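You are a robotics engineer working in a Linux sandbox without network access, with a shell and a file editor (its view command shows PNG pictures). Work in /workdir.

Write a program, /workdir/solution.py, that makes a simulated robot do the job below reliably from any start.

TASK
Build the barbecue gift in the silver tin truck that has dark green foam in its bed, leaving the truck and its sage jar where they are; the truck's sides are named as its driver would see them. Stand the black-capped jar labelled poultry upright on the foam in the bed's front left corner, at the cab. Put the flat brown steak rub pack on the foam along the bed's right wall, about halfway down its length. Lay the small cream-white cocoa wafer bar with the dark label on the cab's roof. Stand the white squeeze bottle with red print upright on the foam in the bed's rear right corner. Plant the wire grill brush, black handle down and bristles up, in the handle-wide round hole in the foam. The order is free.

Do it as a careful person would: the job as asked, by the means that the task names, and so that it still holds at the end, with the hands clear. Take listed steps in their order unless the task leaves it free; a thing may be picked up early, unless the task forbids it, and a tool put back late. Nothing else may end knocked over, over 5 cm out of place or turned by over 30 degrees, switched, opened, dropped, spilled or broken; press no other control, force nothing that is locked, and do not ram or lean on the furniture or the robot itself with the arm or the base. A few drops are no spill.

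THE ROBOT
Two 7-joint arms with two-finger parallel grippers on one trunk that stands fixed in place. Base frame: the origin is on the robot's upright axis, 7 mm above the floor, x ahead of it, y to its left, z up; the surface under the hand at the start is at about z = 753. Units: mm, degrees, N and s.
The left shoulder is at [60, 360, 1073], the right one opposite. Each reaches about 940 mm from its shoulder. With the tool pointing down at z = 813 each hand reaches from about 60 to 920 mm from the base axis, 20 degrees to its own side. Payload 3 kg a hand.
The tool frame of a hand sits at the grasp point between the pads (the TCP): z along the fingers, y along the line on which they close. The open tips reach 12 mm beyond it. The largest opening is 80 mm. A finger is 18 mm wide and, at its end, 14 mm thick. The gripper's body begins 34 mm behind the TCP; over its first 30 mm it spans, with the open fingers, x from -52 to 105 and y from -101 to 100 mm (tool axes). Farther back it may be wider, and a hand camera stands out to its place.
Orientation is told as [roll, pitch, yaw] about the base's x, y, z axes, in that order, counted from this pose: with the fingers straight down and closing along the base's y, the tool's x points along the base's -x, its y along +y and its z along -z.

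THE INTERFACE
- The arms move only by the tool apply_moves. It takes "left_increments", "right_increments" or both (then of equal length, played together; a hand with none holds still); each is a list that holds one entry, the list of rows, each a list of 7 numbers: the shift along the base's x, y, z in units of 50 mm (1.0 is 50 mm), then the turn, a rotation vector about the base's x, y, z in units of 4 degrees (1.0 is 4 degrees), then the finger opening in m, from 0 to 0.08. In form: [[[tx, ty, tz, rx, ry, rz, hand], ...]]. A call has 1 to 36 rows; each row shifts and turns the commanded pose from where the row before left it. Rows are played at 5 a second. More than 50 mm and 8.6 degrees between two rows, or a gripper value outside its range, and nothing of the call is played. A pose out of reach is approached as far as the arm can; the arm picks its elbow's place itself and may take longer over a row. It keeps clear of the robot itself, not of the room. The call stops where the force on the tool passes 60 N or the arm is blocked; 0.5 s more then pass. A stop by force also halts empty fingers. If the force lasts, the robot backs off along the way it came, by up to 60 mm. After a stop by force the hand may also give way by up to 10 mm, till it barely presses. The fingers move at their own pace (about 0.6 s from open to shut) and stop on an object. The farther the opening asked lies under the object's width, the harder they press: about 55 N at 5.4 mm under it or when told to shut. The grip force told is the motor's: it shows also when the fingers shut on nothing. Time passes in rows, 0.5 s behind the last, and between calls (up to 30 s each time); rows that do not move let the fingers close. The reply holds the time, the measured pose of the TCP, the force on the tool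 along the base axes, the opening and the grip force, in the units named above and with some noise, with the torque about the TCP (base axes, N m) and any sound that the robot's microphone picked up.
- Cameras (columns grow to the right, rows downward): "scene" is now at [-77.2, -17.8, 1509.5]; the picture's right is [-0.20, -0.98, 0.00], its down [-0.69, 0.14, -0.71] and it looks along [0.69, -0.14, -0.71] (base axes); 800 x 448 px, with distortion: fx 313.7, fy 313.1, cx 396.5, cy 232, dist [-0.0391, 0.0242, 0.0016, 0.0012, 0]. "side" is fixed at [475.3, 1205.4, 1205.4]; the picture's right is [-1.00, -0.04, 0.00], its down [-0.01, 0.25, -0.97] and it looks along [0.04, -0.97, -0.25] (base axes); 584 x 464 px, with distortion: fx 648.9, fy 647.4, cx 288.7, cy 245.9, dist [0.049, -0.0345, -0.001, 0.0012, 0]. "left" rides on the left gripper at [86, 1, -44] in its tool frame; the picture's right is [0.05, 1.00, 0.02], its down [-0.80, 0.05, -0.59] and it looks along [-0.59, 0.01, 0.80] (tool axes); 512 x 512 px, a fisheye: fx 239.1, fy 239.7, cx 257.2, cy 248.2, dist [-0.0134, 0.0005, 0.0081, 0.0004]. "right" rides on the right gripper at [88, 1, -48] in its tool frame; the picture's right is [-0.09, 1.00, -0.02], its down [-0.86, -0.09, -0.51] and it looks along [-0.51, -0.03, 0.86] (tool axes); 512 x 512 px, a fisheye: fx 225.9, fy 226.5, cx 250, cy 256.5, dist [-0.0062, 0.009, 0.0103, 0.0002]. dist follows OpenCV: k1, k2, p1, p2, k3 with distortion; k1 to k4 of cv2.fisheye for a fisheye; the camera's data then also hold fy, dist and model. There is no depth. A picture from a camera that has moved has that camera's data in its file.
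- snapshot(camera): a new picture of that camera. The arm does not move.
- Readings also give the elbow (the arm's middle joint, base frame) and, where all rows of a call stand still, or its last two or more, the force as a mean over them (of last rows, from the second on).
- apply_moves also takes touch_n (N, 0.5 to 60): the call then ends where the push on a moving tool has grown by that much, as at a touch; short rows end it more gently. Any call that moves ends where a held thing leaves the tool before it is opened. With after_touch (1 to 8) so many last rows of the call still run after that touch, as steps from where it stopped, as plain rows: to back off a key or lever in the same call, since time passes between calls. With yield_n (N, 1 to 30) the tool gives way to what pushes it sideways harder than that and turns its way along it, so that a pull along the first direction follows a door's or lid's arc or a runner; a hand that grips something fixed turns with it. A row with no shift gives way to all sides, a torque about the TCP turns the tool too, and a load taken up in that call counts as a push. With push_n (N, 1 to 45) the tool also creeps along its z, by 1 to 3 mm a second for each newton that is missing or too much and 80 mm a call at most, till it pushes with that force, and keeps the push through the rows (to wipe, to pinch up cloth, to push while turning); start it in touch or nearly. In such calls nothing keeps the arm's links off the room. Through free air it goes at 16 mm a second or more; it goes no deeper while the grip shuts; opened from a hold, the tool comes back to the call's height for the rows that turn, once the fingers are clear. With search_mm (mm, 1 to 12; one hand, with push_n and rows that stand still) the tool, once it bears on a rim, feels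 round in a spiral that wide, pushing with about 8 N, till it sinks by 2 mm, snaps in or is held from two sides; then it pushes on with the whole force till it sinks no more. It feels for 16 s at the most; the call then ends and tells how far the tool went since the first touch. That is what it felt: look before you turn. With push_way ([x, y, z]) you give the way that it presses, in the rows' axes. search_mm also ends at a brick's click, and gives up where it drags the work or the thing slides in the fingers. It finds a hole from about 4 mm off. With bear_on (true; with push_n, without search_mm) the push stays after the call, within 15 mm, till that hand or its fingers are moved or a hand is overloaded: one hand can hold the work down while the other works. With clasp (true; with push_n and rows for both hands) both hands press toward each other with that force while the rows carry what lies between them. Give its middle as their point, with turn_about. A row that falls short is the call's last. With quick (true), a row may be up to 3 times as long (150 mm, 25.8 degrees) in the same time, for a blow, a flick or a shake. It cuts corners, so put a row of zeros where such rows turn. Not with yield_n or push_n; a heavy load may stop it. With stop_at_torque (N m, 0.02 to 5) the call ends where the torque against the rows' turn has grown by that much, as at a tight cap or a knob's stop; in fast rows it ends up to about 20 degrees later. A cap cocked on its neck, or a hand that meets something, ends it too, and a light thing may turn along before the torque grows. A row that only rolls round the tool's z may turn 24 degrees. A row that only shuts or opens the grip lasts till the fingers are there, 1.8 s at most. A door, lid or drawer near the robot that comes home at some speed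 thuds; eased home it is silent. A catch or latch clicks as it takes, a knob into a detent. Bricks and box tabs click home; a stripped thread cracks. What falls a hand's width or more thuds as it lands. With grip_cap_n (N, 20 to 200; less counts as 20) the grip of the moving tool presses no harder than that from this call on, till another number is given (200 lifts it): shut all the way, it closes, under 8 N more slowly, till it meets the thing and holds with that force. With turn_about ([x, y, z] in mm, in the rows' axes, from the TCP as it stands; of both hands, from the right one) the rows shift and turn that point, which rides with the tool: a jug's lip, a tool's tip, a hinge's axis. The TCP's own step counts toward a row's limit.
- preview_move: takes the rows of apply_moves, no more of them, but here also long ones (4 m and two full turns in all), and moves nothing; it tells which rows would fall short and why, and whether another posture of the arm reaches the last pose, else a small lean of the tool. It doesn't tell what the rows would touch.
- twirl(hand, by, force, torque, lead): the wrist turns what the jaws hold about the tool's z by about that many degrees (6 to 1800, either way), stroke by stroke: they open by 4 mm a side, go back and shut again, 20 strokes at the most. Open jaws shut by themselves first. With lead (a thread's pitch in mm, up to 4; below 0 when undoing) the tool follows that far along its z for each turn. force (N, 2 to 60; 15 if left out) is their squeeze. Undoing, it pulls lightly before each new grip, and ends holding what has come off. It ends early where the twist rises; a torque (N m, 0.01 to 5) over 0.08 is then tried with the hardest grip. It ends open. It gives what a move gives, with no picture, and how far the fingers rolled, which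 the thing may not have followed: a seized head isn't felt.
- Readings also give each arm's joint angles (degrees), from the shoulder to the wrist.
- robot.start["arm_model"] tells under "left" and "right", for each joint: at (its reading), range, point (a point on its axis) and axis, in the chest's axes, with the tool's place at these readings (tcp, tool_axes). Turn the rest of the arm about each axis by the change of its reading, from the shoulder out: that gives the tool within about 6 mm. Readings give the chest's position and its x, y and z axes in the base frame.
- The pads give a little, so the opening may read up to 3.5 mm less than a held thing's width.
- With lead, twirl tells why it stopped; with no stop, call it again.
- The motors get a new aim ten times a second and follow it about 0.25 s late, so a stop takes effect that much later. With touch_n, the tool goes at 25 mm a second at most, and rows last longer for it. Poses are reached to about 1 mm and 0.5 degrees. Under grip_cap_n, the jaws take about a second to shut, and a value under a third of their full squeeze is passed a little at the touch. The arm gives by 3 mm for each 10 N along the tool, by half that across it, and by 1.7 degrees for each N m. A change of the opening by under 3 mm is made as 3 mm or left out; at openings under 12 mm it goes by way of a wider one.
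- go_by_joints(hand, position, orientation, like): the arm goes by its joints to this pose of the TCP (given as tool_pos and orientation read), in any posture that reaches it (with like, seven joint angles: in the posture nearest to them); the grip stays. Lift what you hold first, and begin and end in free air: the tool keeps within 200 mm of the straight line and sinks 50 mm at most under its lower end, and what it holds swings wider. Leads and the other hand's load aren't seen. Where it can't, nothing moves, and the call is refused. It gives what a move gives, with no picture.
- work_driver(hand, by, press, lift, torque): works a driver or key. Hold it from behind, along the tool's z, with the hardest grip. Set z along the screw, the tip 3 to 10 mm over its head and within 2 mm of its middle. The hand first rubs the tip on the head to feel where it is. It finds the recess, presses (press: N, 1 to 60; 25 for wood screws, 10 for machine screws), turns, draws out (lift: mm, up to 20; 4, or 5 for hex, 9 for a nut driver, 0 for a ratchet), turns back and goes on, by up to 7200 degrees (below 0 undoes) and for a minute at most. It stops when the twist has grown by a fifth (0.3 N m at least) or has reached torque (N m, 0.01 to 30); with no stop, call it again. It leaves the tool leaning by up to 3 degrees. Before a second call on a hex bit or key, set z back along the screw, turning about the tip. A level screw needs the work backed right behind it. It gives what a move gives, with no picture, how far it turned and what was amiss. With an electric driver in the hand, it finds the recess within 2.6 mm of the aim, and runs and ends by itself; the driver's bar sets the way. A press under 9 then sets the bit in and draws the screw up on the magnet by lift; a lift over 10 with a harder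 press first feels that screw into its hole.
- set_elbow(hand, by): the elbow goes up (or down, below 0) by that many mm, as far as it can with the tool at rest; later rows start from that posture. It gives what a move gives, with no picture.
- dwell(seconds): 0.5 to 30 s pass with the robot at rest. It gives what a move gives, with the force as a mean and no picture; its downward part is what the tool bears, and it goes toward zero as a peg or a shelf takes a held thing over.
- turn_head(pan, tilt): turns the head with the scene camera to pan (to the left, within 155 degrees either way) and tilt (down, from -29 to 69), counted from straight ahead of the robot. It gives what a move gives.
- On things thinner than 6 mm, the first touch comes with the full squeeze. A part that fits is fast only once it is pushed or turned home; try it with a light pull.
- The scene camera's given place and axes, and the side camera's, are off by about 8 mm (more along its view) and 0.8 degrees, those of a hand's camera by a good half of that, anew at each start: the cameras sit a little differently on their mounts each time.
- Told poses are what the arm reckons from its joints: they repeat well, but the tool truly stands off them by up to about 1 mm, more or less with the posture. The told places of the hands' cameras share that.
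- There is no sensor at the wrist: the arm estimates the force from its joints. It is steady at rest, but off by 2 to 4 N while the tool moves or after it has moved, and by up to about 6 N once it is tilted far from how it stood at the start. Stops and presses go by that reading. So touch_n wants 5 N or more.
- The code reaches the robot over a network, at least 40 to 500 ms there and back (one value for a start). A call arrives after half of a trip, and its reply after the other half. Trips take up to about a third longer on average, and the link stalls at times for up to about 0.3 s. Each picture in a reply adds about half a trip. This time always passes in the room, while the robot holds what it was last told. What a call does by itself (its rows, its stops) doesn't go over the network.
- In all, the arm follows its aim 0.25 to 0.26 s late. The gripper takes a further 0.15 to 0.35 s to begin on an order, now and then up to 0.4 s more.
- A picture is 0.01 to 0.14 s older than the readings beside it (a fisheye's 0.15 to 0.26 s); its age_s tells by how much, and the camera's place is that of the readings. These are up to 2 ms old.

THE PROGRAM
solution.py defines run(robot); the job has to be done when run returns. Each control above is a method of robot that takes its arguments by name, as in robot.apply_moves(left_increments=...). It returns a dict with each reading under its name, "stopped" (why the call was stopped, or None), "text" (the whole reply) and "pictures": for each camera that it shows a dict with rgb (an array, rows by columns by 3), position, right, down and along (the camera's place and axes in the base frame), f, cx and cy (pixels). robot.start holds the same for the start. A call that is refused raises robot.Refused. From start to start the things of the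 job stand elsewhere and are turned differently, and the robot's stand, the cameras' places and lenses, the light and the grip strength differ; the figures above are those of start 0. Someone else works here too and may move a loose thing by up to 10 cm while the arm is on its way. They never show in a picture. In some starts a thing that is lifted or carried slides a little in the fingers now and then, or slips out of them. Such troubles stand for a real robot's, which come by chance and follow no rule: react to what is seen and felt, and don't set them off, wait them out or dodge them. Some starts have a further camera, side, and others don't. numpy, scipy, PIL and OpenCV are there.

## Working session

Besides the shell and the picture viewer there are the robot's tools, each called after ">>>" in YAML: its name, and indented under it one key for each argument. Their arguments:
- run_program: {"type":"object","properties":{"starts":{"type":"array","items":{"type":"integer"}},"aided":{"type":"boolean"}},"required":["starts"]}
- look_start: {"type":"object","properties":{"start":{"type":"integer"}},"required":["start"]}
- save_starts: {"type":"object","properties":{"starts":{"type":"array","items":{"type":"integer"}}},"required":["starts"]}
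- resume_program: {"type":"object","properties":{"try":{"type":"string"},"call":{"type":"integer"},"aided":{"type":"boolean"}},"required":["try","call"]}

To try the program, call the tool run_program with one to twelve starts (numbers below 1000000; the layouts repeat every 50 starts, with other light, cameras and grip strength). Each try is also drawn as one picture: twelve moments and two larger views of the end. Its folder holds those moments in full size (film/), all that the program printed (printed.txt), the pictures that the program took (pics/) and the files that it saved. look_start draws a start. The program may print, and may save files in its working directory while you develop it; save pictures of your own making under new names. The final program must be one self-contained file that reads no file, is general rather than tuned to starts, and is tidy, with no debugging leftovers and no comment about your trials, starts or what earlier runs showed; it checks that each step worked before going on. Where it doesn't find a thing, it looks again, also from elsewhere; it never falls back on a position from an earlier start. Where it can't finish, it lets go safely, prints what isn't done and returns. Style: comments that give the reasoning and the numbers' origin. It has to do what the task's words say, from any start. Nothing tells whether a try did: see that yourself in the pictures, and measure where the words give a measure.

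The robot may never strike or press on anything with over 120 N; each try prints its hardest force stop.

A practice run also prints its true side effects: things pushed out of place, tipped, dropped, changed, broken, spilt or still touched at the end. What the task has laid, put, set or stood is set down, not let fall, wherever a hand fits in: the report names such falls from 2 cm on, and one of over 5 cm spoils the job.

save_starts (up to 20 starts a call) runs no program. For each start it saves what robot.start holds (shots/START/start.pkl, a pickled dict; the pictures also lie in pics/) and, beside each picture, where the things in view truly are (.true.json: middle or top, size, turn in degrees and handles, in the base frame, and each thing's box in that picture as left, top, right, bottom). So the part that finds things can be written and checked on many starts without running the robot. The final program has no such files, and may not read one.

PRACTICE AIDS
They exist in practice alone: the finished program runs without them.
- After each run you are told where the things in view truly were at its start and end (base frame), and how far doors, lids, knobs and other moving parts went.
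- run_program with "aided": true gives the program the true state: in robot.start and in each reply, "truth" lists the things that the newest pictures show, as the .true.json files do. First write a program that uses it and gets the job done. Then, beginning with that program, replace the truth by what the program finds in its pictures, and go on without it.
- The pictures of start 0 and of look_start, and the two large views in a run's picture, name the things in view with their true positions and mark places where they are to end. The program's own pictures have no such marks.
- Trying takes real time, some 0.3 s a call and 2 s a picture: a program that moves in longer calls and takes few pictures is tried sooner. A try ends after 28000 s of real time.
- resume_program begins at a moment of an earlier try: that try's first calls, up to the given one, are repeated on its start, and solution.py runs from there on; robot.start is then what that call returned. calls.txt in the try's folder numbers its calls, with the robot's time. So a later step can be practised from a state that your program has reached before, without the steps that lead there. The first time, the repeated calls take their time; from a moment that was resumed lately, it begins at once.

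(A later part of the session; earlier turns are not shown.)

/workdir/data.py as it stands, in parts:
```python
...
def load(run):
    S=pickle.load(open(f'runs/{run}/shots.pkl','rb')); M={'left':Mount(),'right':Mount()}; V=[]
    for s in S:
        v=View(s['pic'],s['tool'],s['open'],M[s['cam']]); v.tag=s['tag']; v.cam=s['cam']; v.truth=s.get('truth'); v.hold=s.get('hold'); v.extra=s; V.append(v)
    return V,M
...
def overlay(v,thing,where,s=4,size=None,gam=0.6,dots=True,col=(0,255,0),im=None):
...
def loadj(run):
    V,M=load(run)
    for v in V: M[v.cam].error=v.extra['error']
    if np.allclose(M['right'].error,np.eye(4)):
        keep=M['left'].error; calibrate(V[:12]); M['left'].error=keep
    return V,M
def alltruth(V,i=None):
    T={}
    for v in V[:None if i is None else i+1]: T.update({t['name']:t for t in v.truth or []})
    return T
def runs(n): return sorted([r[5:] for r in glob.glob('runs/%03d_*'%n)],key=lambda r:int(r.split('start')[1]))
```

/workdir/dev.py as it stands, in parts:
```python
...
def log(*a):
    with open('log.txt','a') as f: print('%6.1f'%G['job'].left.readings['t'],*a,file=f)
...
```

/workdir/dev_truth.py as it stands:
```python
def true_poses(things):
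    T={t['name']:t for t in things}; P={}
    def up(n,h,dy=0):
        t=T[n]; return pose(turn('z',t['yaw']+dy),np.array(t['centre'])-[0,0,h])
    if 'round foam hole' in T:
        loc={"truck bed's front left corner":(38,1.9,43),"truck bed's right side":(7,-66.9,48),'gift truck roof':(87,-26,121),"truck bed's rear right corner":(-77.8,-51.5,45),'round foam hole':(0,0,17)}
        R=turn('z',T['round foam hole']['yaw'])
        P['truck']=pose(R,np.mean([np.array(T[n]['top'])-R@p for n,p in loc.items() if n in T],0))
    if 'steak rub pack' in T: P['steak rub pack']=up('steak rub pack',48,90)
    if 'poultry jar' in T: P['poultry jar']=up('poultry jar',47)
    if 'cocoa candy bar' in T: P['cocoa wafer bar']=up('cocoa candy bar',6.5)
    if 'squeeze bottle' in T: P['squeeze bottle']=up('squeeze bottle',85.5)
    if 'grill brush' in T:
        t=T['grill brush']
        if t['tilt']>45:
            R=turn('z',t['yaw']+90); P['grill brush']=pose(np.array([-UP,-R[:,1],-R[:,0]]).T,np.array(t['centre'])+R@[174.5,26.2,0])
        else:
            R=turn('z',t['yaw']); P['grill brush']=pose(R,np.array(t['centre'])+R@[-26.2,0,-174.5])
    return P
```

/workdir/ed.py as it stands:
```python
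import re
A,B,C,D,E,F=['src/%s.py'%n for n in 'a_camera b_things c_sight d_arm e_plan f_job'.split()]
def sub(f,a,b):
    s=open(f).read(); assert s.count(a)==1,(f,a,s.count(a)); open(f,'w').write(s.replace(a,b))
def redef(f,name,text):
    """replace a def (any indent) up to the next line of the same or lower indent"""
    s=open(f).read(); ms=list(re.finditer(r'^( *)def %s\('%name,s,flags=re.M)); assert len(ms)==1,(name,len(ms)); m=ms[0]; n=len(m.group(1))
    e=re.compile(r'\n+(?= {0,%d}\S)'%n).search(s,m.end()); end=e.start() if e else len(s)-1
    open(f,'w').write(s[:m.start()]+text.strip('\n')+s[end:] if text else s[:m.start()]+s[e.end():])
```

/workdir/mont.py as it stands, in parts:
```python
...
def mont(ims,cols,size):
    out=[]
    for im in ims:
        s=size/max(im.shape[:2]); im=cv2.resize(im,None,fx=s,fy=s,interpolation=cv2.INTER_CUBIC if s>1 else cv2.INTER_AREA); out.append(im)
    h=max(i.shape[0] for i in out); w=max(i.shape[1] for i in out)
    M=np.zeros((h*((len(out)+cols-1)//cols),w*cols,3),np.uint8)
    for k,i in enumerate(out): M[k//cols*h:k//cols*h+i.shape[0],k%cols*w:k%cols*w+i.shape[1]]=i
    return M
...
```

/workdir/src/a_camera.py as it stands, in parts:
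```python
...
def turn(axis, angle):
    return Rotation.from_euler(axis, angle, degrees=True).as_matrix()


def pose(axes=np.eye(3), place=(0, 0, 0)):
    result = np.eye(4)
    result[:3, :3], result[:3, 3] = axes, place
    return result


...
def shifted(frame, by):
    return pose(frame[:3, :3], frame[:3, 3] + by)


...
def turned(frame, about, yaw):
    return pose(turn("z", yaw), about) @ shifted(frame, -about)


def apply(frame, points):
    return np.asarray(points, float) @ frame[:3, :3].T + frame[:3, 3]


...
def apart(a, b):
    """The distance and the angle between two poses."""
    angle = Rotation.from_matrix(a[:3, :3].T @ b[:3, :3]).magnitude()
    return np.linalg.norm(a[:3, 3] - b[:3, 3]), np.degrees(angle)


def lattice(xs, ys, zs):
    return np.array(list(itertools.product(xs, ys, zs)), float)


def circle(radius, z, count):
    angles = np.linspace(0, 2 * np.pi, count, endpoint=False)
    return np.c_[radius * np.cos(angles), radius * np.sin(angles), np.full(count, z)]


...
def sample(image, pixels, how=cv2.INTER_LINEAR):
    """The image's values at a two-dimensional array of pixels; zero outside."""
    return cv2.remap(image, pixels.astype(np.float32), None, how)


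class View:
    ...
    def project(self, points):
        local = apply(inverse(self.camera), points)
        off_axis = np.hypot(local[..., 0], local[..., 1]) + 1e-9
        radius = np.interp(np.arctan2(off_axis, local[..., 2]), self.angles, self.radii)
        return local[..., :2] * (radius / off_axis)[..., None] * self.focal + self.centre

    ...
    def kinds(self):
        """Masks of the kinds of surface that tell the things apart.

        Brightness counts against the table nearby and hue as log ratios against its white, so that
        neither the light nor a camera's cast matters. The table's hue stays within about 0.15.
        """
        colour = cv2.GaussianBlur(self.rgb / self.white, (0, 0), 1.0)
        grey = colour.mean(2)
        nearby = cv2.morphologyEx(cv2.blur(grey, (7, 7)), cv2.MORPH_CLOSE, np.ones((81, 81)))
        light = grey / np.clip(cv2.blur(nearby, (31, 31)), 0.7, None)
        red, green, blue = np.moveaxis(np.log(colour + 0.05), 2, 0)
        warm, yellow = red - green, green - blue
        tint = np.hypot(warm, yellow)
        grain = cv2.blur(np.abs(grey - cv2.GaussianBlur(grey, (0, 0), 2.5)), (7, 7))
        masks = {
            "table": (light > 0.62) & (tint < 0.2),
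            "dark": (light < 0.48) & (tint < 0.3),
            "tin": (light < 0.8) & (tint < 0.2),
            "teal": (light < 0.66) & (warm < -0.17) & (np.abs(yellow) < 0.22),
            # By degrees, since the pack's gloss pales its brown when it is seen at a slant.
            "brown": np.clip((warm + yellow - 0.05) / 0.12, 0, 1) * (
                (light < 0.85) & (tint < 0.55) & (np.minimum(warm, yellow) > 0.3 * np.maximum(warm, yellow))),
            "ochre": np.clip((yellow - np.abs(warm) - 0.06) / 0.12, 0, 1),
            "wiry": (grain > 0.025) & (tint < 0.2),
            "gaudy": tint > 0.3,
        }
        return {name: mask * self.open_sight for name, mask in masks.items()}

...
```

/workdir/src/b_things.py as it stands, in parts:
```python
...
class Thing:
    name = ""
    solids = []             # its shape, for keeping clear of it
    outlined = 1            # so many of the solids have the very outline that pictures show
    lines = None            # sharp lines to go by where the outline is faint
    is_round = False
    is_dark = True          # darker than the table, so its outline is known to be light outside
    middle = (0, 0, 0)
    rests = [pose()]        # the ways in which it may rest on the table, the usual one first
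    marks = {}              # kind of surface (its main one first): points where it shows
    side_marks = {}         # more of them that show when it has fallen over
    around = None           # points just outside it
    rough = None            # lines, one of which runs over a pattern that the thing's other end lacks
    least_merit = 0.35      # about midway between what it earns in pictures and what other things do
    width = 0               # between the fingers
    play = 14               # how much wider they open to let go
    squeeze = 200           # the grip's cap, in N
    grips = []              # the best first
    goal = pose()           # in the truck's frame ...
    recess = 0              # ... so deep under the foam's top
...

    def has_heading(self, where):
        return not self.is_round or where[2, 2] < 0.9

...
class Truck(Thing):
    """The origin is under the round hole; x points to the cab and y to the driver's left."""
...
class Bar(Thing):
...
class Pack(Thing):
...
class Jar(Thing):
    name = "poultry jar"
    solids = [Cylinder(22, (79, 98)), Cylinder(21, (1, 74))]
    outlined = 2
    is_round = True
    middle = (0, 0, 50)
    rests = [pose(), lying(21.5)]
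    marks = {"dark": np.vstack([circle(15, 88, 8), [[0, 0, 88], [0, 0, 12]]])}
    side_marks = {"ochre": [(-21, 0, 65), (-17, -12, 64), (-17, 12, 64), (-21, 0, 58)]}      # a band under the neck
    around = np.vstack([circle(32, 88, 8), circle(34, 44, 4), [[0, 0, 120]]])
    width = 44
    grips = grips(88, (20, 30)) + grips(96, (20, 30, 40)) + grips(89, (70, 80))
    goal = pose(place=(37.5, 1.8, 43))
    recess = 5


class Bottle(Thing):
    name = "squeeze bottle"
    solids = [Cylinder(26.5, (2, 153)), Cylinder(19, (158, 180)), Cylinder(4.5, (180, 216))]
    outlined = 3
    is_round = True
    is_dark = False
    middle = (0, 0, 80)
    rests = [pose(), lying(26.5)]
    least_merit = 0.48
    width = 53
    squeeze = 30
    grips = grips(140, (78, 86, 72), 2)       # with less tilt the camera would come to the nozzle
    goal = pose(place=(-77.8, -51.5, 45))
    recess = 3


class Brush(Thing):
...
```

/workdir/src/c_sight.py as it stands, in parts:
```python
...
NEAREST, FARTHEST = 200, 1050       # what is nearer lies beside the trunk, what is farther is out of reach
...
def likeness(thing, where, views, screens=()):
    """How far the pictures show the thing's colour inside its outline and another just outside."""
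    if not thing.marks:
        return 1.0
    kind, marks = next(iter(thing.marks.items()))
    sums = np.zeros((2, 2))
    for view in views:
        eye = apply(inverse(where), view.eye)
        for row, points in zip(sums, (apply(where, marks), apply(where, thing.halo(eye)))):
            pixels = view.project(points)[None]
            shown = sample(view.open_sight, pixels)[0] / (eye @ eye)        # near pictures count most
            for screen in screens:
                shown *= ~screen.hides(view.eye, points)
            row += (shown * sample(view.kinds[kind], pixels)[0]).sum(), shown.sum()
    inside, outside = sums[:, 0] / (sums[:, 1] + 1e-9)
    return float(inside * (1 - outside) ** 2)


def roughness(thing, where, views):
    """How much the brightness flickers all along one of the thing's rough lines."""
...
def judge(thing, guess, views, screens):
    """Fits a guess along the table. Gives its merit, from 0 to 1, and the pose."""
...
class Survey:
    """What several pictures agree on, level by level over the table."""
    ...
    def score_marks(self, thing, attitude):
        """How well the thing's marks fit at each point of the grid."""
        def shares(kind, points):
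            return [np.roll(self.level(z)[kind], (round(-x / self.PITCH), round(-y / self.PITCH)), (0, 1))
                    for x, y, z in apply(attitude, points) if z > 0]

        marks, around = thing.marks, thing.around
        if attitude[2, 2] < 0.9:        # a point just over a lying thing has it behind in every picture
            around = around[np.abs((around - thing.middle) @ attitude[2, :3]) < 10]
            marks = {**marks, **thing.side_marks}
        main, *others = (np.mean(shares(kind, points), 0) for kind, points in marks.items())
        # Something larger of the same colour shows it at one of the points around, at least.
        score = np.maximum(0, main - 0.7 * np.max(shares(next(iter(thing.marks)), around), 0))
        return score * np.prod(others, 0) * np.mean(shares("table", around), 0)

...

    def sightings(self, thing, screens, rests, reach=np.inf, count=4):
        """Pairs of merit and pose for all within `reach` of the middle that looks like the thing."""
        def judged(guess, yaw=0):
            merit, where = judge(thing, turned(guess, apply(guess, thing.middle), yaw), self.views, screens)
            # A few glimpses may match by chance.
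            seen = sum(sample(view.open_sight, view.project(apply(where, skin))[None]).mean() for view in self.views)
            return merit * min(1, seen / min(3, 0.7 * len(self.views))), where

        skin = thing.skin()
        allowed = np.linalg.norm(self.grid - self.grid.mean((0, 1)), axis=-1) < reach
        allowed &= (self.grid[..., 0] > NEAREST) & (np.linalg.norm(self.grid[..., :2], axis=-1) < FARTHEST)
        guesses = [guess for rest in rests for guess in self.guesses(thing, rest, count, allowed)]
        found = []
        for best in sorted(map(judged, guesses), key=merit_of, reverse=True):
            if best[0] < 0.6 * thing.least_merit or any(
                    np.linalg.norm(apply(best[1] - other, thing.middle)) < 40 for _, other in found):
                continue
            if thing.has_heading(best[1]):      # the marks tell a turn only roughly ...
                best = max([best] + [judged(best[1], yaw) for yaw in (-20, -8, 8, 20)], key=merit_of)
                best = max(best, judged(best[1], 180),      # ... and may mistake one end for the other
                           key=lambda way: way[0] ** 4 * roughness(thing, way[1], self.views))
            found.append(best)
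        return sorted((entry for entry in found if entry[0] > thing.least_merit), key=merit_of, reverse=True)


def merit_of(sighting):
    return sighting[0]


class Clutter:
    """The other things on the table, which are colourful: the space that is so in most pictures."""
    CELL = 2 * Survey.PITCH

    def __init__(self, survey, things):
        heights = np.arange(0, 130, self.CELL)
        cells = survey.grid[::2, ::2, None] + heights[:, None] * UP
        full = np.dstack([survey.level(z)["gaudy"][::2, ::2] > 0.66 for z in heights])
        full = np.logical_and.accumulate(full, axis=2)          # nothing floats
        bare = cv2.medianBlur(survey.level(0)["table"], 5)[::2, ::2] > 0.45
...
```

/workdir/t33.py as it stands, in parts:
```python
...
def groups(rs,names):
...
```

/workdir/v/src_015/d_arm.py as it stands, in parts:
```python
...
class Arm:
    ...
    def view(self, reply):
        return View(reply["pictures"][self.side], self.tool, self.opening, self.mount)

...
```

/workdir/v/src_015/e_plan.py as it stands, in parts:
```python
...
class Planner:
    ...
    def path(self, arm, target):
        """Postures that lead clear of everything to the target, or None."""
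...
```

View /workdir/v/a.png

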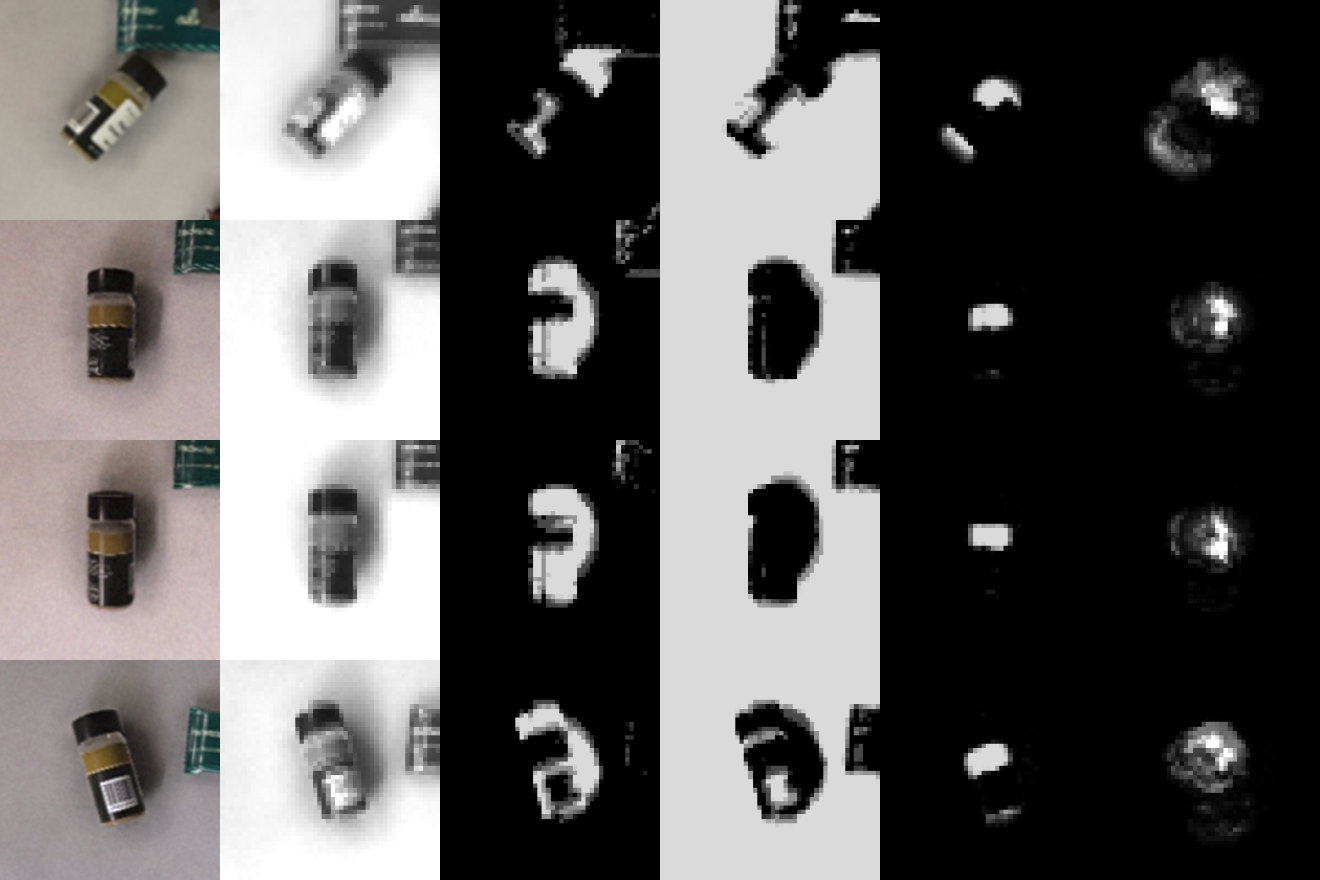

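```bash
cd /workdir && python3 - <<'E'
from ed import *
sub(A,'''            "ochre":''','''            "black": np.clip((0.36 - light) / 0.12, 0, 1) * (tint < 0.3),     # darker than any shadow
            "ochre":''')
sub(B,'''    side_marks = {}         # more of them that show when it has fallen over
''','''    side_marks = {}         # those to go by instead when it has fallen over
''')
sub(B,'''    side_marks = {"ochre": [(-21, 0, 65), (-17, -12, 64), (-17, 12, 64), (-21, 0, 58)]}      # a band under the neck
''','''    side_marks = {"black": lattice([-17], (-14, 0, 14), (85, 93)),                      # the cap
                  "ochre": lattice([-17], (-14, 0, 14), (57, 65))}                      # a band under the neck
''')
sub(B,'''    def has_heading(self, where):''','''    def marks_at(self, where):
        return self.side_marks if self.side_marks and where[2, 2] < 0.9 else self.marks

    def has_heading(self, where):''')
sub(C,'''    kind, marks = next(iter(thing.marks.items()))''','''    kind, marks = next(iter(thing.marks_at(where).items()))''')
sub(C,'''        marks, around = thing.marks, thing.around
''','''        marks, around = thing.marks_at(attitude), thing.around
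''')
sub(C,'''            marks = {**marks, **thing.side_marks}
''','')
sub(C,'''shares(next(iter(thing.marks)), around)''','''shares(next(iter(marks)), around)''')
E
python3 t33.py 15 Jar
```

```text
15 3 59 ry jar [585.0, 271.0, 780.0] 90 3 *0.47/0.60(7) 0.18/0.27(179)
15 3 69 ry jar [585.0, 271.0, 780.0] 90 3 *0.39/0.60(7) 0.25/0.46(50)
15 3 101 ry jar [585.0, 271.0, 780.0] 90 3 *0.41/0.60(7) 0.26/0.46(49)
15 3 111 ry jar [585.0, 271.0, 780.0] 90 3 *0.40/0.60(7) 0.25/0.43(48)
15 6 16 ry jar [594.0, 186.0, 804.0] 0 3 *0.66/0.93(3) 0.19/0.36(352) 0.18/0.29(188)
15 6 21 ry jar [594.0, 186.0, 804.0] 0 3 *0.68/0.92(3) 0.24/0.36(351) 0.20/0.47(40)
15 6 28 ry jar [594.0, 186.0, 804.0] 0 3 *0.69/0.83(3) 0.22/0.47(367) 0.16/0.47(43)
15 6 58 ry jar [594.0, 258.0, 779.0] 90 3 *0.48/0.69(2) 0.24/0.35(39)
15 6 86 ry jar [594.0, 258.0, 779.0] 90 3 *0.56/0.73(2) 0.21/0.52(42) 0.21/0.40(57)
15 6 116 ry jar [594.0, 258.0, 779.0] 90 3 *0.54/0.71(3) 0.21/0.41(50)
15 7 46 ry jar [503.0, 319.0, 780.0] 90 3 *0.47/0.55(7) 0.16/0.24(45)
15 9 42 ry jar [541.0, 255.0, 789.0] 90 3 *0.54/0.77(1) 0.19/0.22(47)
```

```bash
cd /workdir && python3 t33.py 14,15 Pack Bottle | awk '{ if ($9!=0 || 1) print }' | cut -c1-130
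```

```text
15 3 19 b pack [478.0, -159.0, 765.0] 90 3 *0.71/0.78(0) 0.25/0.29(121) 0.25/0.35(41)
15 3 19 bottle [550.0, -129.0, 844.0] 0 3 *0.71/1.00(5) 0.46/1.00(235) 0.42/1.00(343)
15 3 24 b pack [478.0, -159.0, 765.0] 90 3 *0.76/0.82(1) 0.25/0.36(50) 0.20/0.23(258)
15 3 24 bottle [572.0, -146.0, 844.0] 26 3 0.46/1.00(252) 0.37/1.00(240) 0.33/1.00(262)
15 3 39 b pack [453.0, -176.0, 765.0] 90 3 *0.47/0.61(9) 0.18/0.30(47) 0.17/0.17(47)
15 3 39 bottle [511.0, -106.0, 784.0] 90 3 *0.76/1.00(6) 0.40/1.00(212) 0.38/1.00(175)
15 3 43 b pack [453.0, -176.0, 765.0] 90 3 *0.40/0.53(9) 0.24/0.46(54) 0.20/0.22(45)
15 3 43 bottle [511.0, -106.0, 784.0] 90 3 *0.53/1.00(18) 0.53/1.00(25) 0.37/1.00(201)
15 6 38 b pack [665.0, -123.0, 764.0] 90 3 *0.67/0.56(1) 0.29/0.33(57) 0.27/0.43(47)
15 6 38 bottle [658.0, -7.0, 843.0] 0 3 *0.70/1.00(5) 0.54/1.00(219) 0.41/1.00(76)
15 6 43 b pack [418.0, -161.0, 764.0] 90 3 *0.81/0.72(1) 0.31/0.39(44) 0.31/0.47(51)
15 6 58 bottle [658.0, -7.0, 843.0] 0 3 0.61/1.00(221) *0.45/1.00(7) 0.40/1.00(285)
15 6 120 bottle [658.0, -7.0, 843.0] 0 3 *0.63/1.00(5) 0.48/1.00(232) 0.48/1.00(54)
15 6 135 bottle [682.0, -50.0, 783.0] 91 3 0.54/1.00(20) 0.51/1.00(254) 0.41/1.00(287)
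15 6 139 bottle [682.0, -50.0, 783.0] 91 3 *0.74/1.00(7) 0.45/1.00(207) 0.44/1.00(225)
15 7 19 b pack [399.0, -276.0, 765.0] 90 3 *0.75/0.75(2) 0.43/0.67(44) 0.37/0.49(47)
15 7 24 b pack [402.0, -278.0, 765.0] 90 3 *0.94/0.94(1) 0.30/0.47(274) 0.27/0.38(242)
15 7 34 b pack [403.0, -283.0, 765.0] 90 3 *0.92/0.95(1) 0.38/0.48(275) 0.28/0.42(245)
15 7 58 bottle [624.0, -238.0, 784.0] 91 3 0.51/1.00(234) 0.43/1.00(273) 0.42/1.00(230)
15 9 20 b pack [466.0, -286.0, 816.0] 0 3 *0.48/0.63(0) 0.33/0.32(219) 0.30/0.35(204)
15 9 20 bottle [592.0, -219.0, 853.0] 0 3 *0.66/1.00(5) 0.32/1.00(54) 0.29/1.00(53)
15 9 25 b pack [533.0, -287.0, 774.0] 90 3 *0.69/0.74(0) 0.46/0.46(42) 0.38/0.41(57)
15 9 25 bottle [592.0, -219.0, 853.0] 0 3 *0.69/1.00(6) 0.39/1.00(53) 0.37/1.00(188)
15 9 30 b pack [533.0, -287.0, 774.0] 90 3 *0.73/0.78(2) 0.50/0.55(49) 0.34/0.41(43)
15 9 30 bottle [673.0, -201.0, 793.0] 90 3 *0.64/1.00(14) 0.59/1.00(33) 0.41/1.00(199)
```

View /workdir/v/a.png

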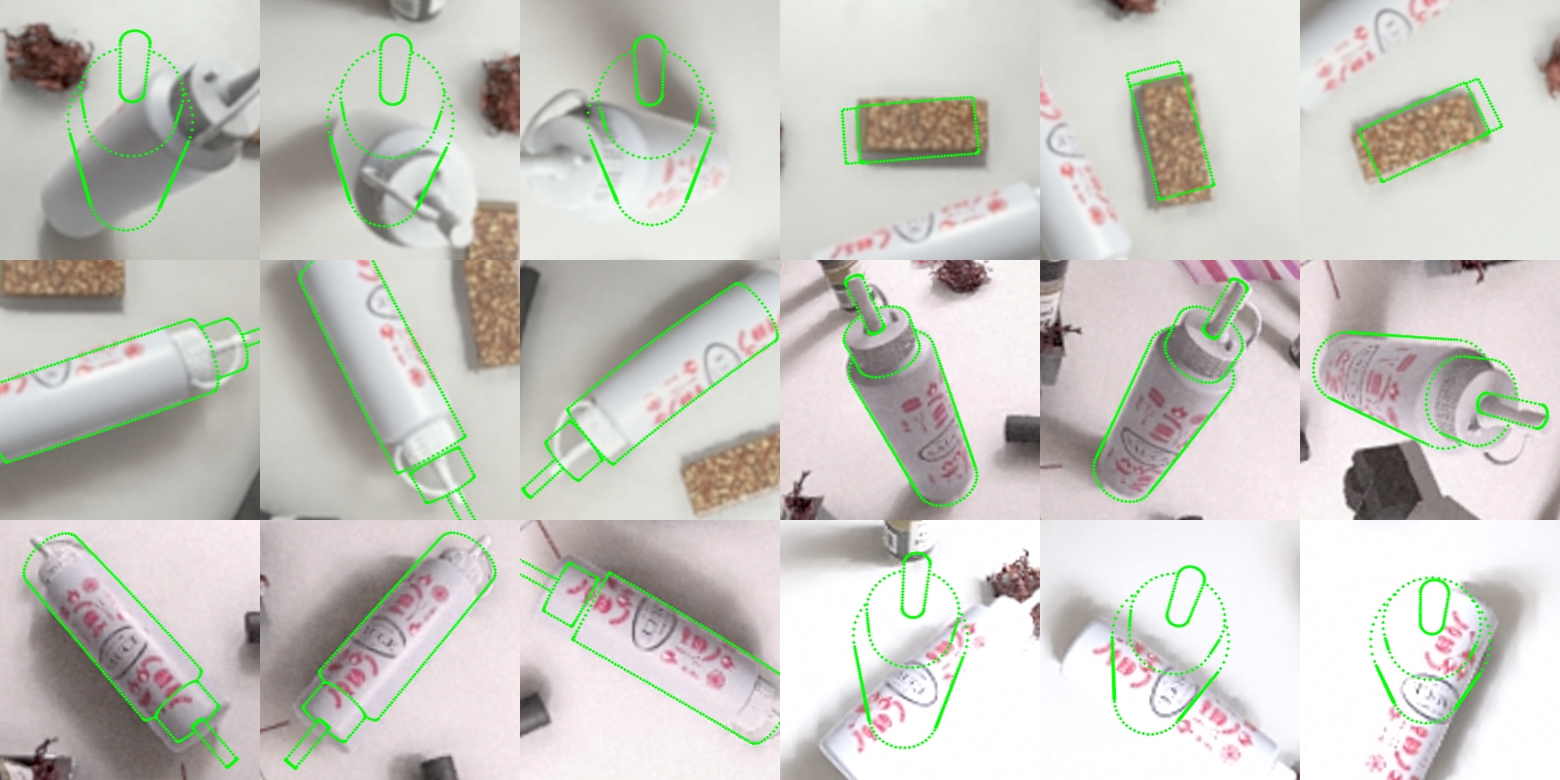

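```bash
cd /workdir && cat > t36.py <<'E'
from t33 import *
G=list(groups(runs(14)+runs(15),['Bottle','Pack','Jar','Brush','Bar'])); pickle.dump(G,open('v/groups.pkl','wb'))
ims=[]
for run,i,vs,th,t,place,scr,tb in G:
    if isinstance(th,Bottle) and (run[-1],i) in(('3',19),('6',38),('6',58),('6',135),('7',58)):
        th.least_merit=.3; f=Survey(vs,tb,place,(520,520)).sightings(th,scr,th.rests,reach=260)
        m,w=next(e for e in f if np.linalg.norm(apply(e[1],th.middle)-t['centre'])>100); print(run,i,m,apply(w,th.middle).round()); ims+=[overlay(v,th,w,s=240,size=90) for v in vs]
cv2.imwrite('v/a.png',mont(ims,6,240))
E
python3 t36.py; ls -la v/groups.pkl
```

```text
015_start3 19 0.45562997979051273 [411.  51. 785.]
015_start6 38 0.537176364726891 [452.  43. 784.]
015_start6 58 0.605686023755236 [459.  70. 784.]
015_start6 135 0.5052389968477463 [452.  60. 784.]
015_start7 58 0.5074324962416534 [684. -18. 839.]
-rw-r--r-- 1 agent agent 88448954 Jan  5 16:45 v/groups.pkl
```

View /workdir/v/a.png

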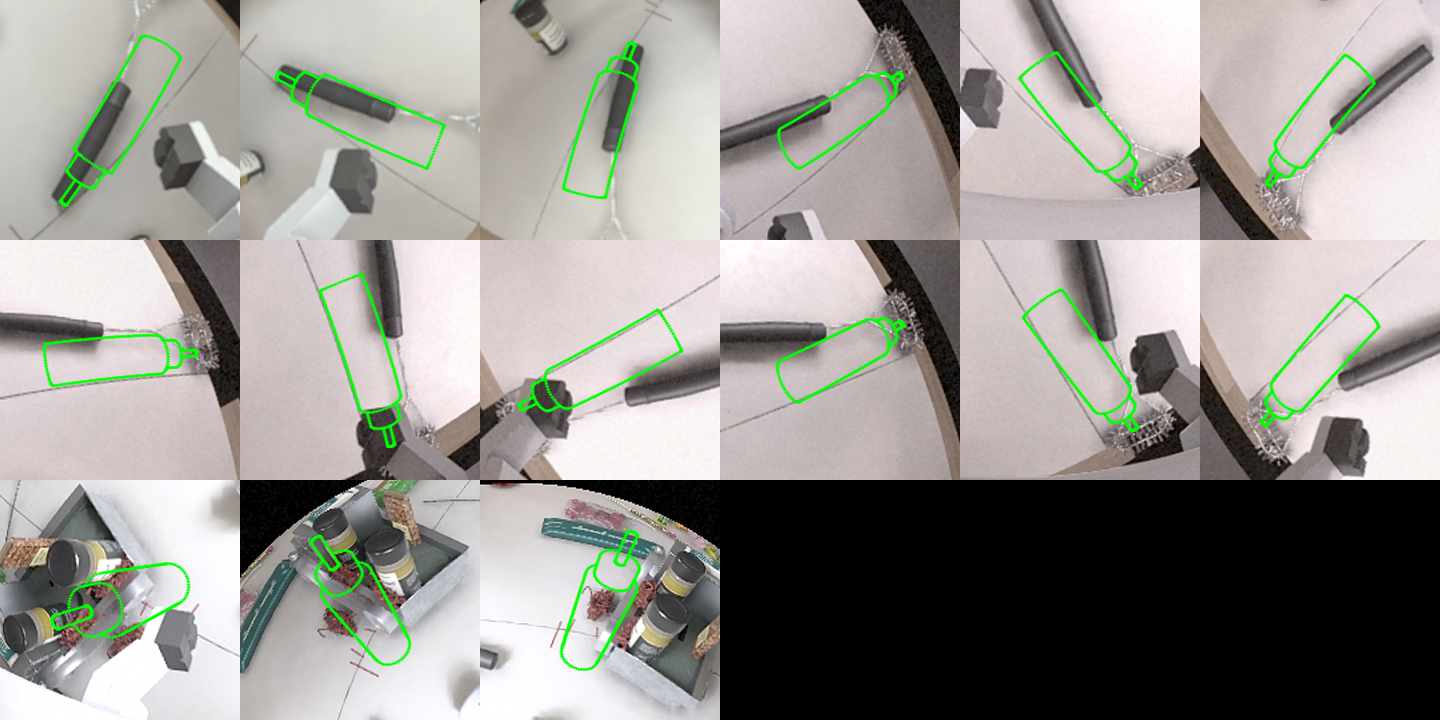

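```bash
cd /workdir && cat > t37.py <<'E'
from data import *
G=pickle.load(open('v/groups.pkl','rb')); rows=[[],[],[]]
for run,i,vs,th,t,place,scr,tb in G:
    if isinstance(th,Bottle) and (run[-1],i) in(('3',19),('3',43),('6',58),('6',135),('7',58),('9',30),('9',20)):
        v=vs[0]; c=cv2.GaussianBlur(v.rgb/v.white,(0,0),1.5); l=np.log(c+.05); px=v.project(np.array(t['centre'])).astype(int)
        crop=lambda m:cv2.resize(cv2.getRectSubPix(m,(200,200),tuple(map(float,px))),(220,220)); g=lambda m:np.dstack([(np.clip(m/.2+.5,0,1)*255).astype(np.uint8)]*3)
        for r,m in zip(rows,(v.rgb[:,:,::-1].copy(),g(l[...,2]-l[...,1]),g(l[...,0]-l[...,1]))): r.append(crop(m))
cv2.imwrite('v/a.png',mont(sum(rows,[]),7,220))
E
python3 t37.py
```

```text
(no output)
```

View /workdir/v/a.png

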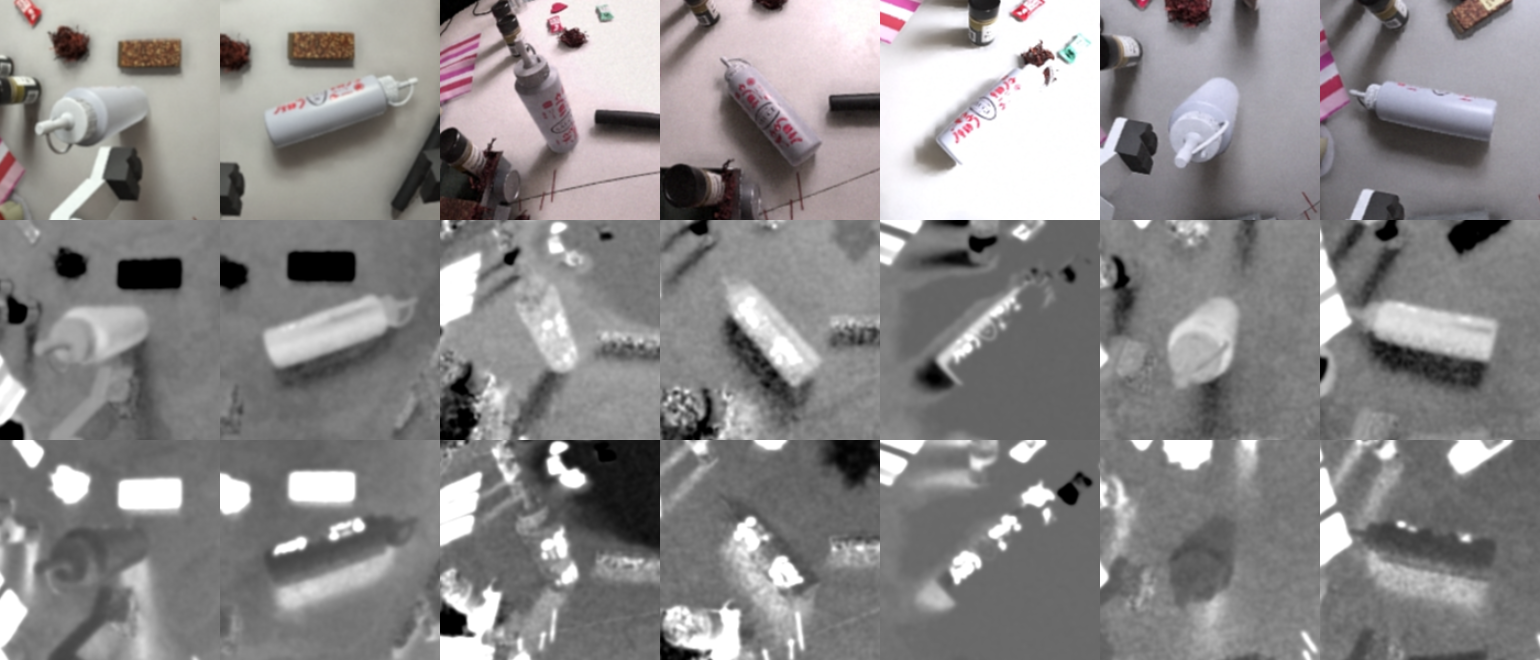

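```bash
cd /workdir && python3 - <<'E'
from ed import *
sub(A,'''            "wiry":''','''            # The bottle's white is some 0.06 bluer than the table's; shadows are yellower.
            "bluish": np.clip((-yellow - 0.015) / 0.03, 0, 1) * (light > 0.3) * (yellow > -0.25),
            "wiry":''')
sub(B,'''    least_merit = 0.48
''','''    marks = {"bluish": np.vstack([circle(14, z, 4) for z in (12, 45, 78, 110, 143)])}
    around = np.vstack([*(circle(38, z, 8) for z in (30, 120)), [[0, 0, -14], [0, -30, 178], [0, 30, 178]]])
    least_merit = 0.4
''')
E
cat > t38.py <<'E'
from data import *
G=pickle.load(open('v/groups.pkl','rb')); ims=[]; out=collections.defaultdict(list)
for run,i,vs,th,t,place,scr,tb in G:
    if type(th).__name__ not in sys.argv[1:] or 5<t['tilt']<80: continue
    keep=th.least_merit; th.least_merit=0.18; f=Survey(vs,tb,place,(400,400)).sightings(th,scr,th.rests,reach=260)
    c={Jar:(0,0,47),Bottle:(0,0,85.5),Brush:(0,0,174)}.get(type(th),th.middle); d=[np.linalg.norm(apply(w,c)-t['centre']) for m,w in f]; lim=32 if type(th)==Brush else 12
    good=max([(m,e) for (m,w),e in zip(f,d) if e<lim]+[(0,0)]); bad=max([(m,e) for (m,w),e in zip(f,d) if e>=lim]+[(0,0)])
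    out[th.name].append('%s:%d%s %.2f(%d)/%.2f(%d)'%(run[9:],i,'L'*(t['tilt']>45),*good,*bad))
    if f and (good[0]<bad[0]+.05 or good[0]<keep+.05): ims+=[overlay(v,th,f[0][1],s=240,size=90) for v in vs]
for n,o in out.items(): print(n,' | '.join(o))
if ims: cv2.imwrite('v/a.png',mont(ims[:18],6,240))
E
cat > t26.py <<'E'
from data import *
import os
if not os.path.exists('v/surv.pkl'):
    D=[]
    for r in runs(10)+runs(13)+runs(14)+runs(15):
        V,M=loadj(r); V=V[:12]; T=alltruth(V)
        for v in V: v.extra=v.truth=None; [v.__dict__.pop(k,0) for k in('features','open_sight')]
        D.append((r,V,T))
    pickle.dump(D,open('v/surv.pkl','wb'))
D=pickle.load(open('v/surv.pkl','rb')); part=int(sys.argv[1])
while D:
    r,V,T=D.pop()
    if len(D)%2!=part: continue
    P=true_poses(list(T.values())); S=Survey(V,P['truck'][2,3]); sc=[Truck(P['truck'])]; s=r[1:3]+' '+r[9:]
    for t in (Brush(),Bottle(),Jar(),Pack(),Bar()):
        if type(t).__name__ in sys.argv[2:]:
            t.least_merit*=0.6; f=S.sightings(t,sc,t.rests[:1],count=7); tr=[apply(P[t.name],t.middle)]+[T[n]['centre'] for n in('garlic jar','paprika jar') if n in T and type(t)==Jar]
            d=[np.linalg.norm(apply(w,t.middle)-np.array(tr),axis=1).min() for m,w in f]
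            s+=' | %s %s/%.2f'%(t.name[-4:],','.join('%.2f'%m for (m,w),e in zip(f,d) if e<10),max([m for (m,w),e in zip(f,d) if e>10]+[0]))
        t.pose=P[t.name]; sc.append(t)
    print(s,flush=True)
E
cat > sv.sh <<'E'
(OMP_NUM_THREADS=1 python3 t26.py 0 $@ > v/f0.txt 2>&1 &  OMP_NUM_THREADS=1 python3 t26.py 1 $@ > v/f1.txt 2>&1; wait); cat v/f0.txt v/f1.txt | sort
E
python3 t26.py 5; python3 t38.py Bottle; sh sv.sh Bottle | tr '\n' ';'
```

```text
squeeze bottle 3:19 0.36(3)/0.21(73) | 3:39L 0.68(2)/0.00(0) | 3:43L 0.64(1)/0.00(0) | 6:38 0.54(1)/0.24(58) | 6:58 0.00(0)/0.24(60) | 6:120 0.50(0)/0.24(83) | 6:135L 0.60(2)/0.20(60) | 6:139L 0.65(3)/0.22(76) | 7:58L 0.00(0)/0.24(23) | 9:20 0.51(2)/0.29(83) | 9:25 0.52(4)/0.25(88) | 9:30L 0.00(0)/0.48(19)
10 0 | ttle 0.50/0.00;10 1 | ttle 0.45/0.00;10 2 | ttle 0.33/0.00;10 3 | ttle 0.52/0.00;13 0 | ttle 0.49/0.00;13 1 | ttle 0.45/0.00;13 2 | ttle 0.34/0.00;13 5 | ttle 0.41/0.00;13 53 | ttle 0.38/0.00;13 54 | ttle 0.51/0.00;14 0 | ttle 0.51/0.00;14 1 | ttle 0.44/0.00;14 18 | ttle 0.47/0.00;14 2 | ttle 0.33/0.00;14 5 | ttle 0.50/0.00;14 54 | ttle 0.52/0.00;15 3 | ttle 0.52/0.00;15 6 | ttle 0.52/0.00;15 7 | ttle /0.00;15 9 | ttle 0.54/0.00;
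```

View /workdir/v/a.png

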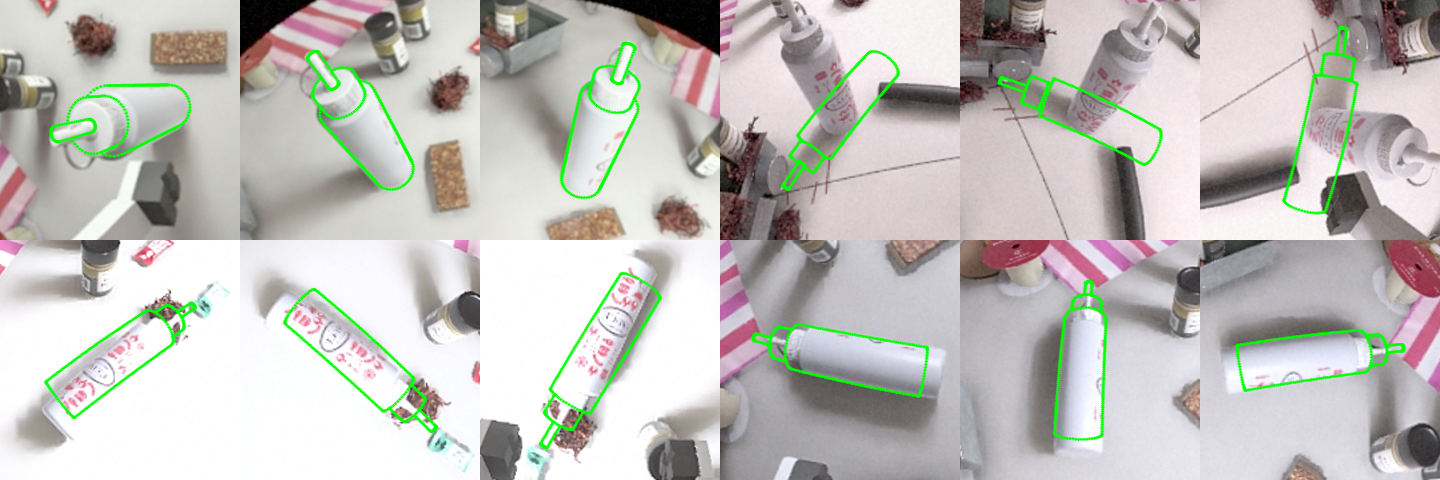

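```bash
cd /workdir && python3 - <<'E'
from ed import *
sub(B,'''    marks = {"bluish": np.vstack([circle(14, z, 4) for z in (12, 45, 78, 110, 143)])}
    around = np.vstack([*(circle(38, z, 8) for z in (30, 120)), [[0, 0, -14], [0, -30, 178], [0, 30, 178]]])
    least_merit = 0.4
''','''    marks = {"bluish": np.vstack([circle(14, z, 4) for z in (8, 40, 72, 104, 136, 168)])}
    around = np.vstack([*(circle(38, z, 8) for z in (30, 120)), [[0, 0, -14], [0, -30, 178], [0, 30, 178]]])
    is_faint = True
''')
sub(B,'''    middle = (0, 0, 0)
''','''    is_faint = False        # nearly of the table's own colour, and not to be told from it in strong light
    middle = (0, 0, 0)
''')
sub(C,'''    if not thing.marks:
        return 1.0
    kind, marks''','''    kind, marks''')
sub(C,'''    return float(inside * (1 - outside) ** 2)''','''    return np.clip((inside - outside) / 0.3, 0, 1) if thing.is_faint else inside * (1 - outside) ** 2''')
redef(C,'guesses','''
    def guesses(self, thing, rest, score, count, allowed):
        """The likeliest poses of a thing that rests in a given way, at least 30 mm apart."""
        rest = shifted(rest, apply(rest, thing.middle) * [-1, -1, 0])
        yaws = np.arange(0, 360, 5) if thing.has_heading(rest) else [0]
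        attitudes = [pose(turn("z", yaw)) @ rest for yaw in yaws]
        scores = np.array([score(thing, attitude) for attitude in attitudes])
        scores = ndimage.uniform_filter(scores, (3, 1, 1), mode="wrap")
        best = cv2.GaussianBlur(scores.max(0), (0, 0), 0.6) * allowed
        for _ in range(count):
            at = np.unravel_index(best.argmax(), best.shape)
            if best[at] > 0:
                yield shifted(attitudes[scores[:, at[0], at[1]].argmax()], self.grid[at])
            best[np.linalg.norm(self.grid - self.grid[at], axis=-1) < 30] = 0
''')
redef(C,'sightings','''
    def sightings(self, thing, screens, rests, reach=np.inf, count=4):
        """Pairs of merit and pose for all within `reach` of the middle that looks like the thing."""
        def judged(guess, yaw=0, along=0, across=0):
            guess = turned(guess, apply(guess, thing.middle), yaw) @ pose(place=(0, across, along))
            merit, where = judge(thing, guess, self.views, screens)
            # A few glimpses may match by chance.
            seen = sum(sample(view.open_sight, view.project(apply(where, skin))[None]).mean() for view in self.views)
            return merit * min(1, seen / min(3, 0.7 * len(self.views))), where

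        def polished(best):
            """A fit may have caught on a shadow's edge or slid along a flank, so it is tried from all round."""
            changes = [(yaw,) for yaw in (-20, -8, 8, 20)]
            if best[1][2, 2] < 0.9:
                changes += [(0, along) for along in (-22, -11, 11, 22)] + [(0, 0, across) for across in (-7, 7)]
            for _ in range(2):
                best = max([best] + [judged(best[1], *change) for change in changes], key=merit_of)
            return best

        skin = thing.skin()
        allowed = np.linalg.norm(self.grid - self.grid.mean((0, 1)), axis=-1) < reach
        allowed &= (self.grid[..., 0] > NEAREST) & (np.linalg.norm(self.grid[..., :2], axis=-1) < FARTHEST)
        scores = [self.score_marks] + [self.score_flanks] * thing.is_faint
        guesses = [guess for rest, score in itertools.product(rests, scores)
                   for guess in self.guesses(thing, rest, score, count, allowed)]
        found = []
        for best in sorted(map(judged, guesses), key=merit_of, reverse=True):
            if best[0] < 0.5 * thing.least_merit or any(
                    np.linalg.norm(apply(best[1] - other, thing.middle)) < 40 and other[2, 2] == best[1][2, 2]
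                    for _, other in found):
                continue
            if thing.has_heading(best[1]):
                best = polished(best)
                best = max(best, polished(judged(best[1], 180)),        # the marks may mistake one end for the other
                           key=lambda way: way[0] ** 4 * roughness(thing, way[1], self.views))
            found.append(best)
        return sorted((entry for entry in found if entry[0] > thing.least_merit), key=merit_of, reverse=True)
'''.replace("other[2, 2] == best[1][2, 2]","np.allclose(other[2], best[1][2], atol=0.5)"))
E
time python3 t38.py Bottle Jar Pack Brush Bar; sh sv.sh Bottle | tr '\n' ';'
```

```text
Still running in the background as job /tmp/bash_jobs.1000/b4446b1ac590 (pid 6222).
```

View /workdir/v/a.png

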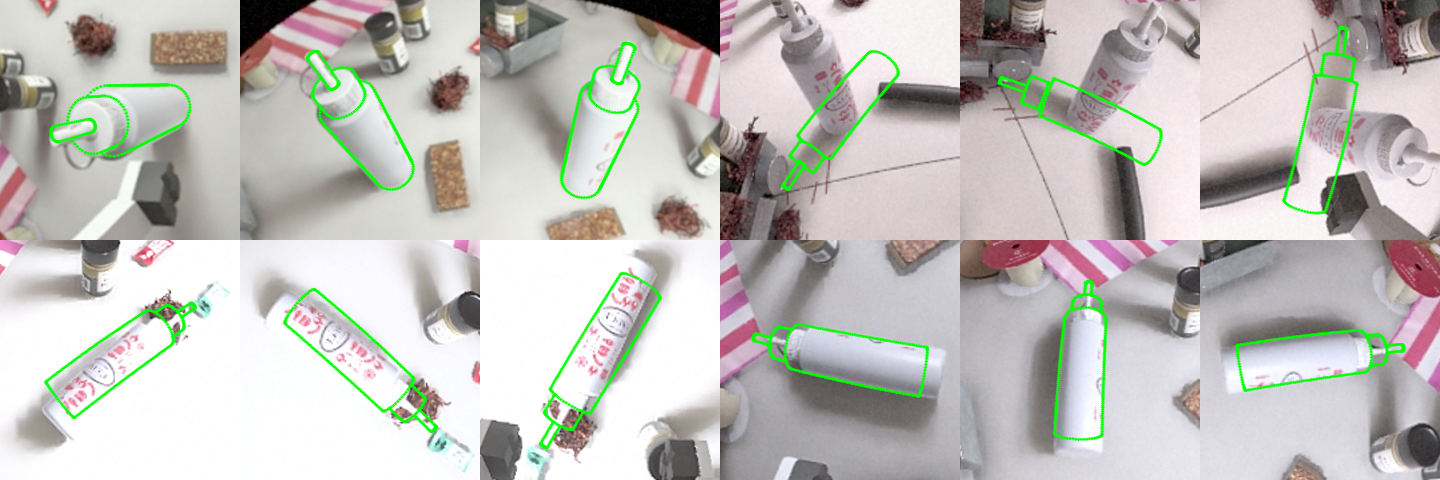

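```bash
kill -- -$(cat /tmp/bash_jobs.1000/b4446b1ac590/pid); cd /workdir && cat > t39.py <<'E'
from data import *
import cProfile,pstats
G=pickle.load(open('v/groups.pkl','rb')); print(len(G))
run,i,vs,th,t,place,scr,tb=[g for g in G if isinstance(g[3],Bottle) and g[1]==135][0]
cProfile.run('Survey(vs,tb,place,(520,520)).sightings(th,scr,th.rests,reach=260)','v/p'); pstats.Stats('v/p').sort_stats('cumtime').print_stats(18)
E
OMP_NUM_THREADS=1 python3 t39.py | cut -c1-130 | grep -v '^$'
```

```text
58
Tue Jan  5 17:01:33 2027    v/p
         10750278 function calls (10744654 primitive calls) in 24.491 seconds
   Ordered by: cumulative time
   List reduced from 285 to 18 due to restriction <18>
   ncalls  tottime  percall  cumtime  percall filename:lineno(function)
        1    0.000    0.000   24.491   24.491 {built-in method builtins.exec}
        1    0.000    0.000   24.491   24.491 <string>:1(<module>)
        1    0.001    0.001   24.489   24.489 /workdir/src/c_sight.py:206(sightings)
       98    0.001    0.000   12.314    0.126 /workdir/src/c_sight.py:208(judged)
       98    0.003    0.000   12.284    0.125 /workdir/src/c_sight.py:102(judge)
       20    0.033    0.002   12.168    0.608 /workdir/src/c_sight.py:192(guesses)
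       73    2.572    0.035   11.382    0.156 /workdir/src/c_sight.py:170(score_flanks)
       98    0.090    0.001   10.383    0.106 /workdir/src/c_sight.py:42(fit)
        4    0.000    0.000   10.117    2.529 /workdir/src/c_sight.py:215(polished)
     1470    0.461    0.000    9.690    0.007 /workdir/src/c_sight.py:9(edges_near)
     1755    0.198    0.000    7.863    0.004 /workdir/src/b_things.py:112(outline)
    14568    3.538    0.000    7.785    0.001 /workdir/src/a_camera.py:185(project)
     1470    0.002    0.000    6.592    0.004 /workdir/src/b_things.py:105(edges)
     5265    1.757    0.000    6.398    0.001 /workdir/src/b_things.py:24(dotted)
   555459    1.150    0.000    3.589    0.000 /workdir/src/a_camera.py:53(unit)
   716025    2.670    0.000    2.670    0.000 {method 'reduce' of 'numpy.ufunc' objects}
    19548    0.416    0.000    2.411    0.000 /workdir/src/a_camera.py:146(hidden)bash: kill: (-6222) - No such process
```

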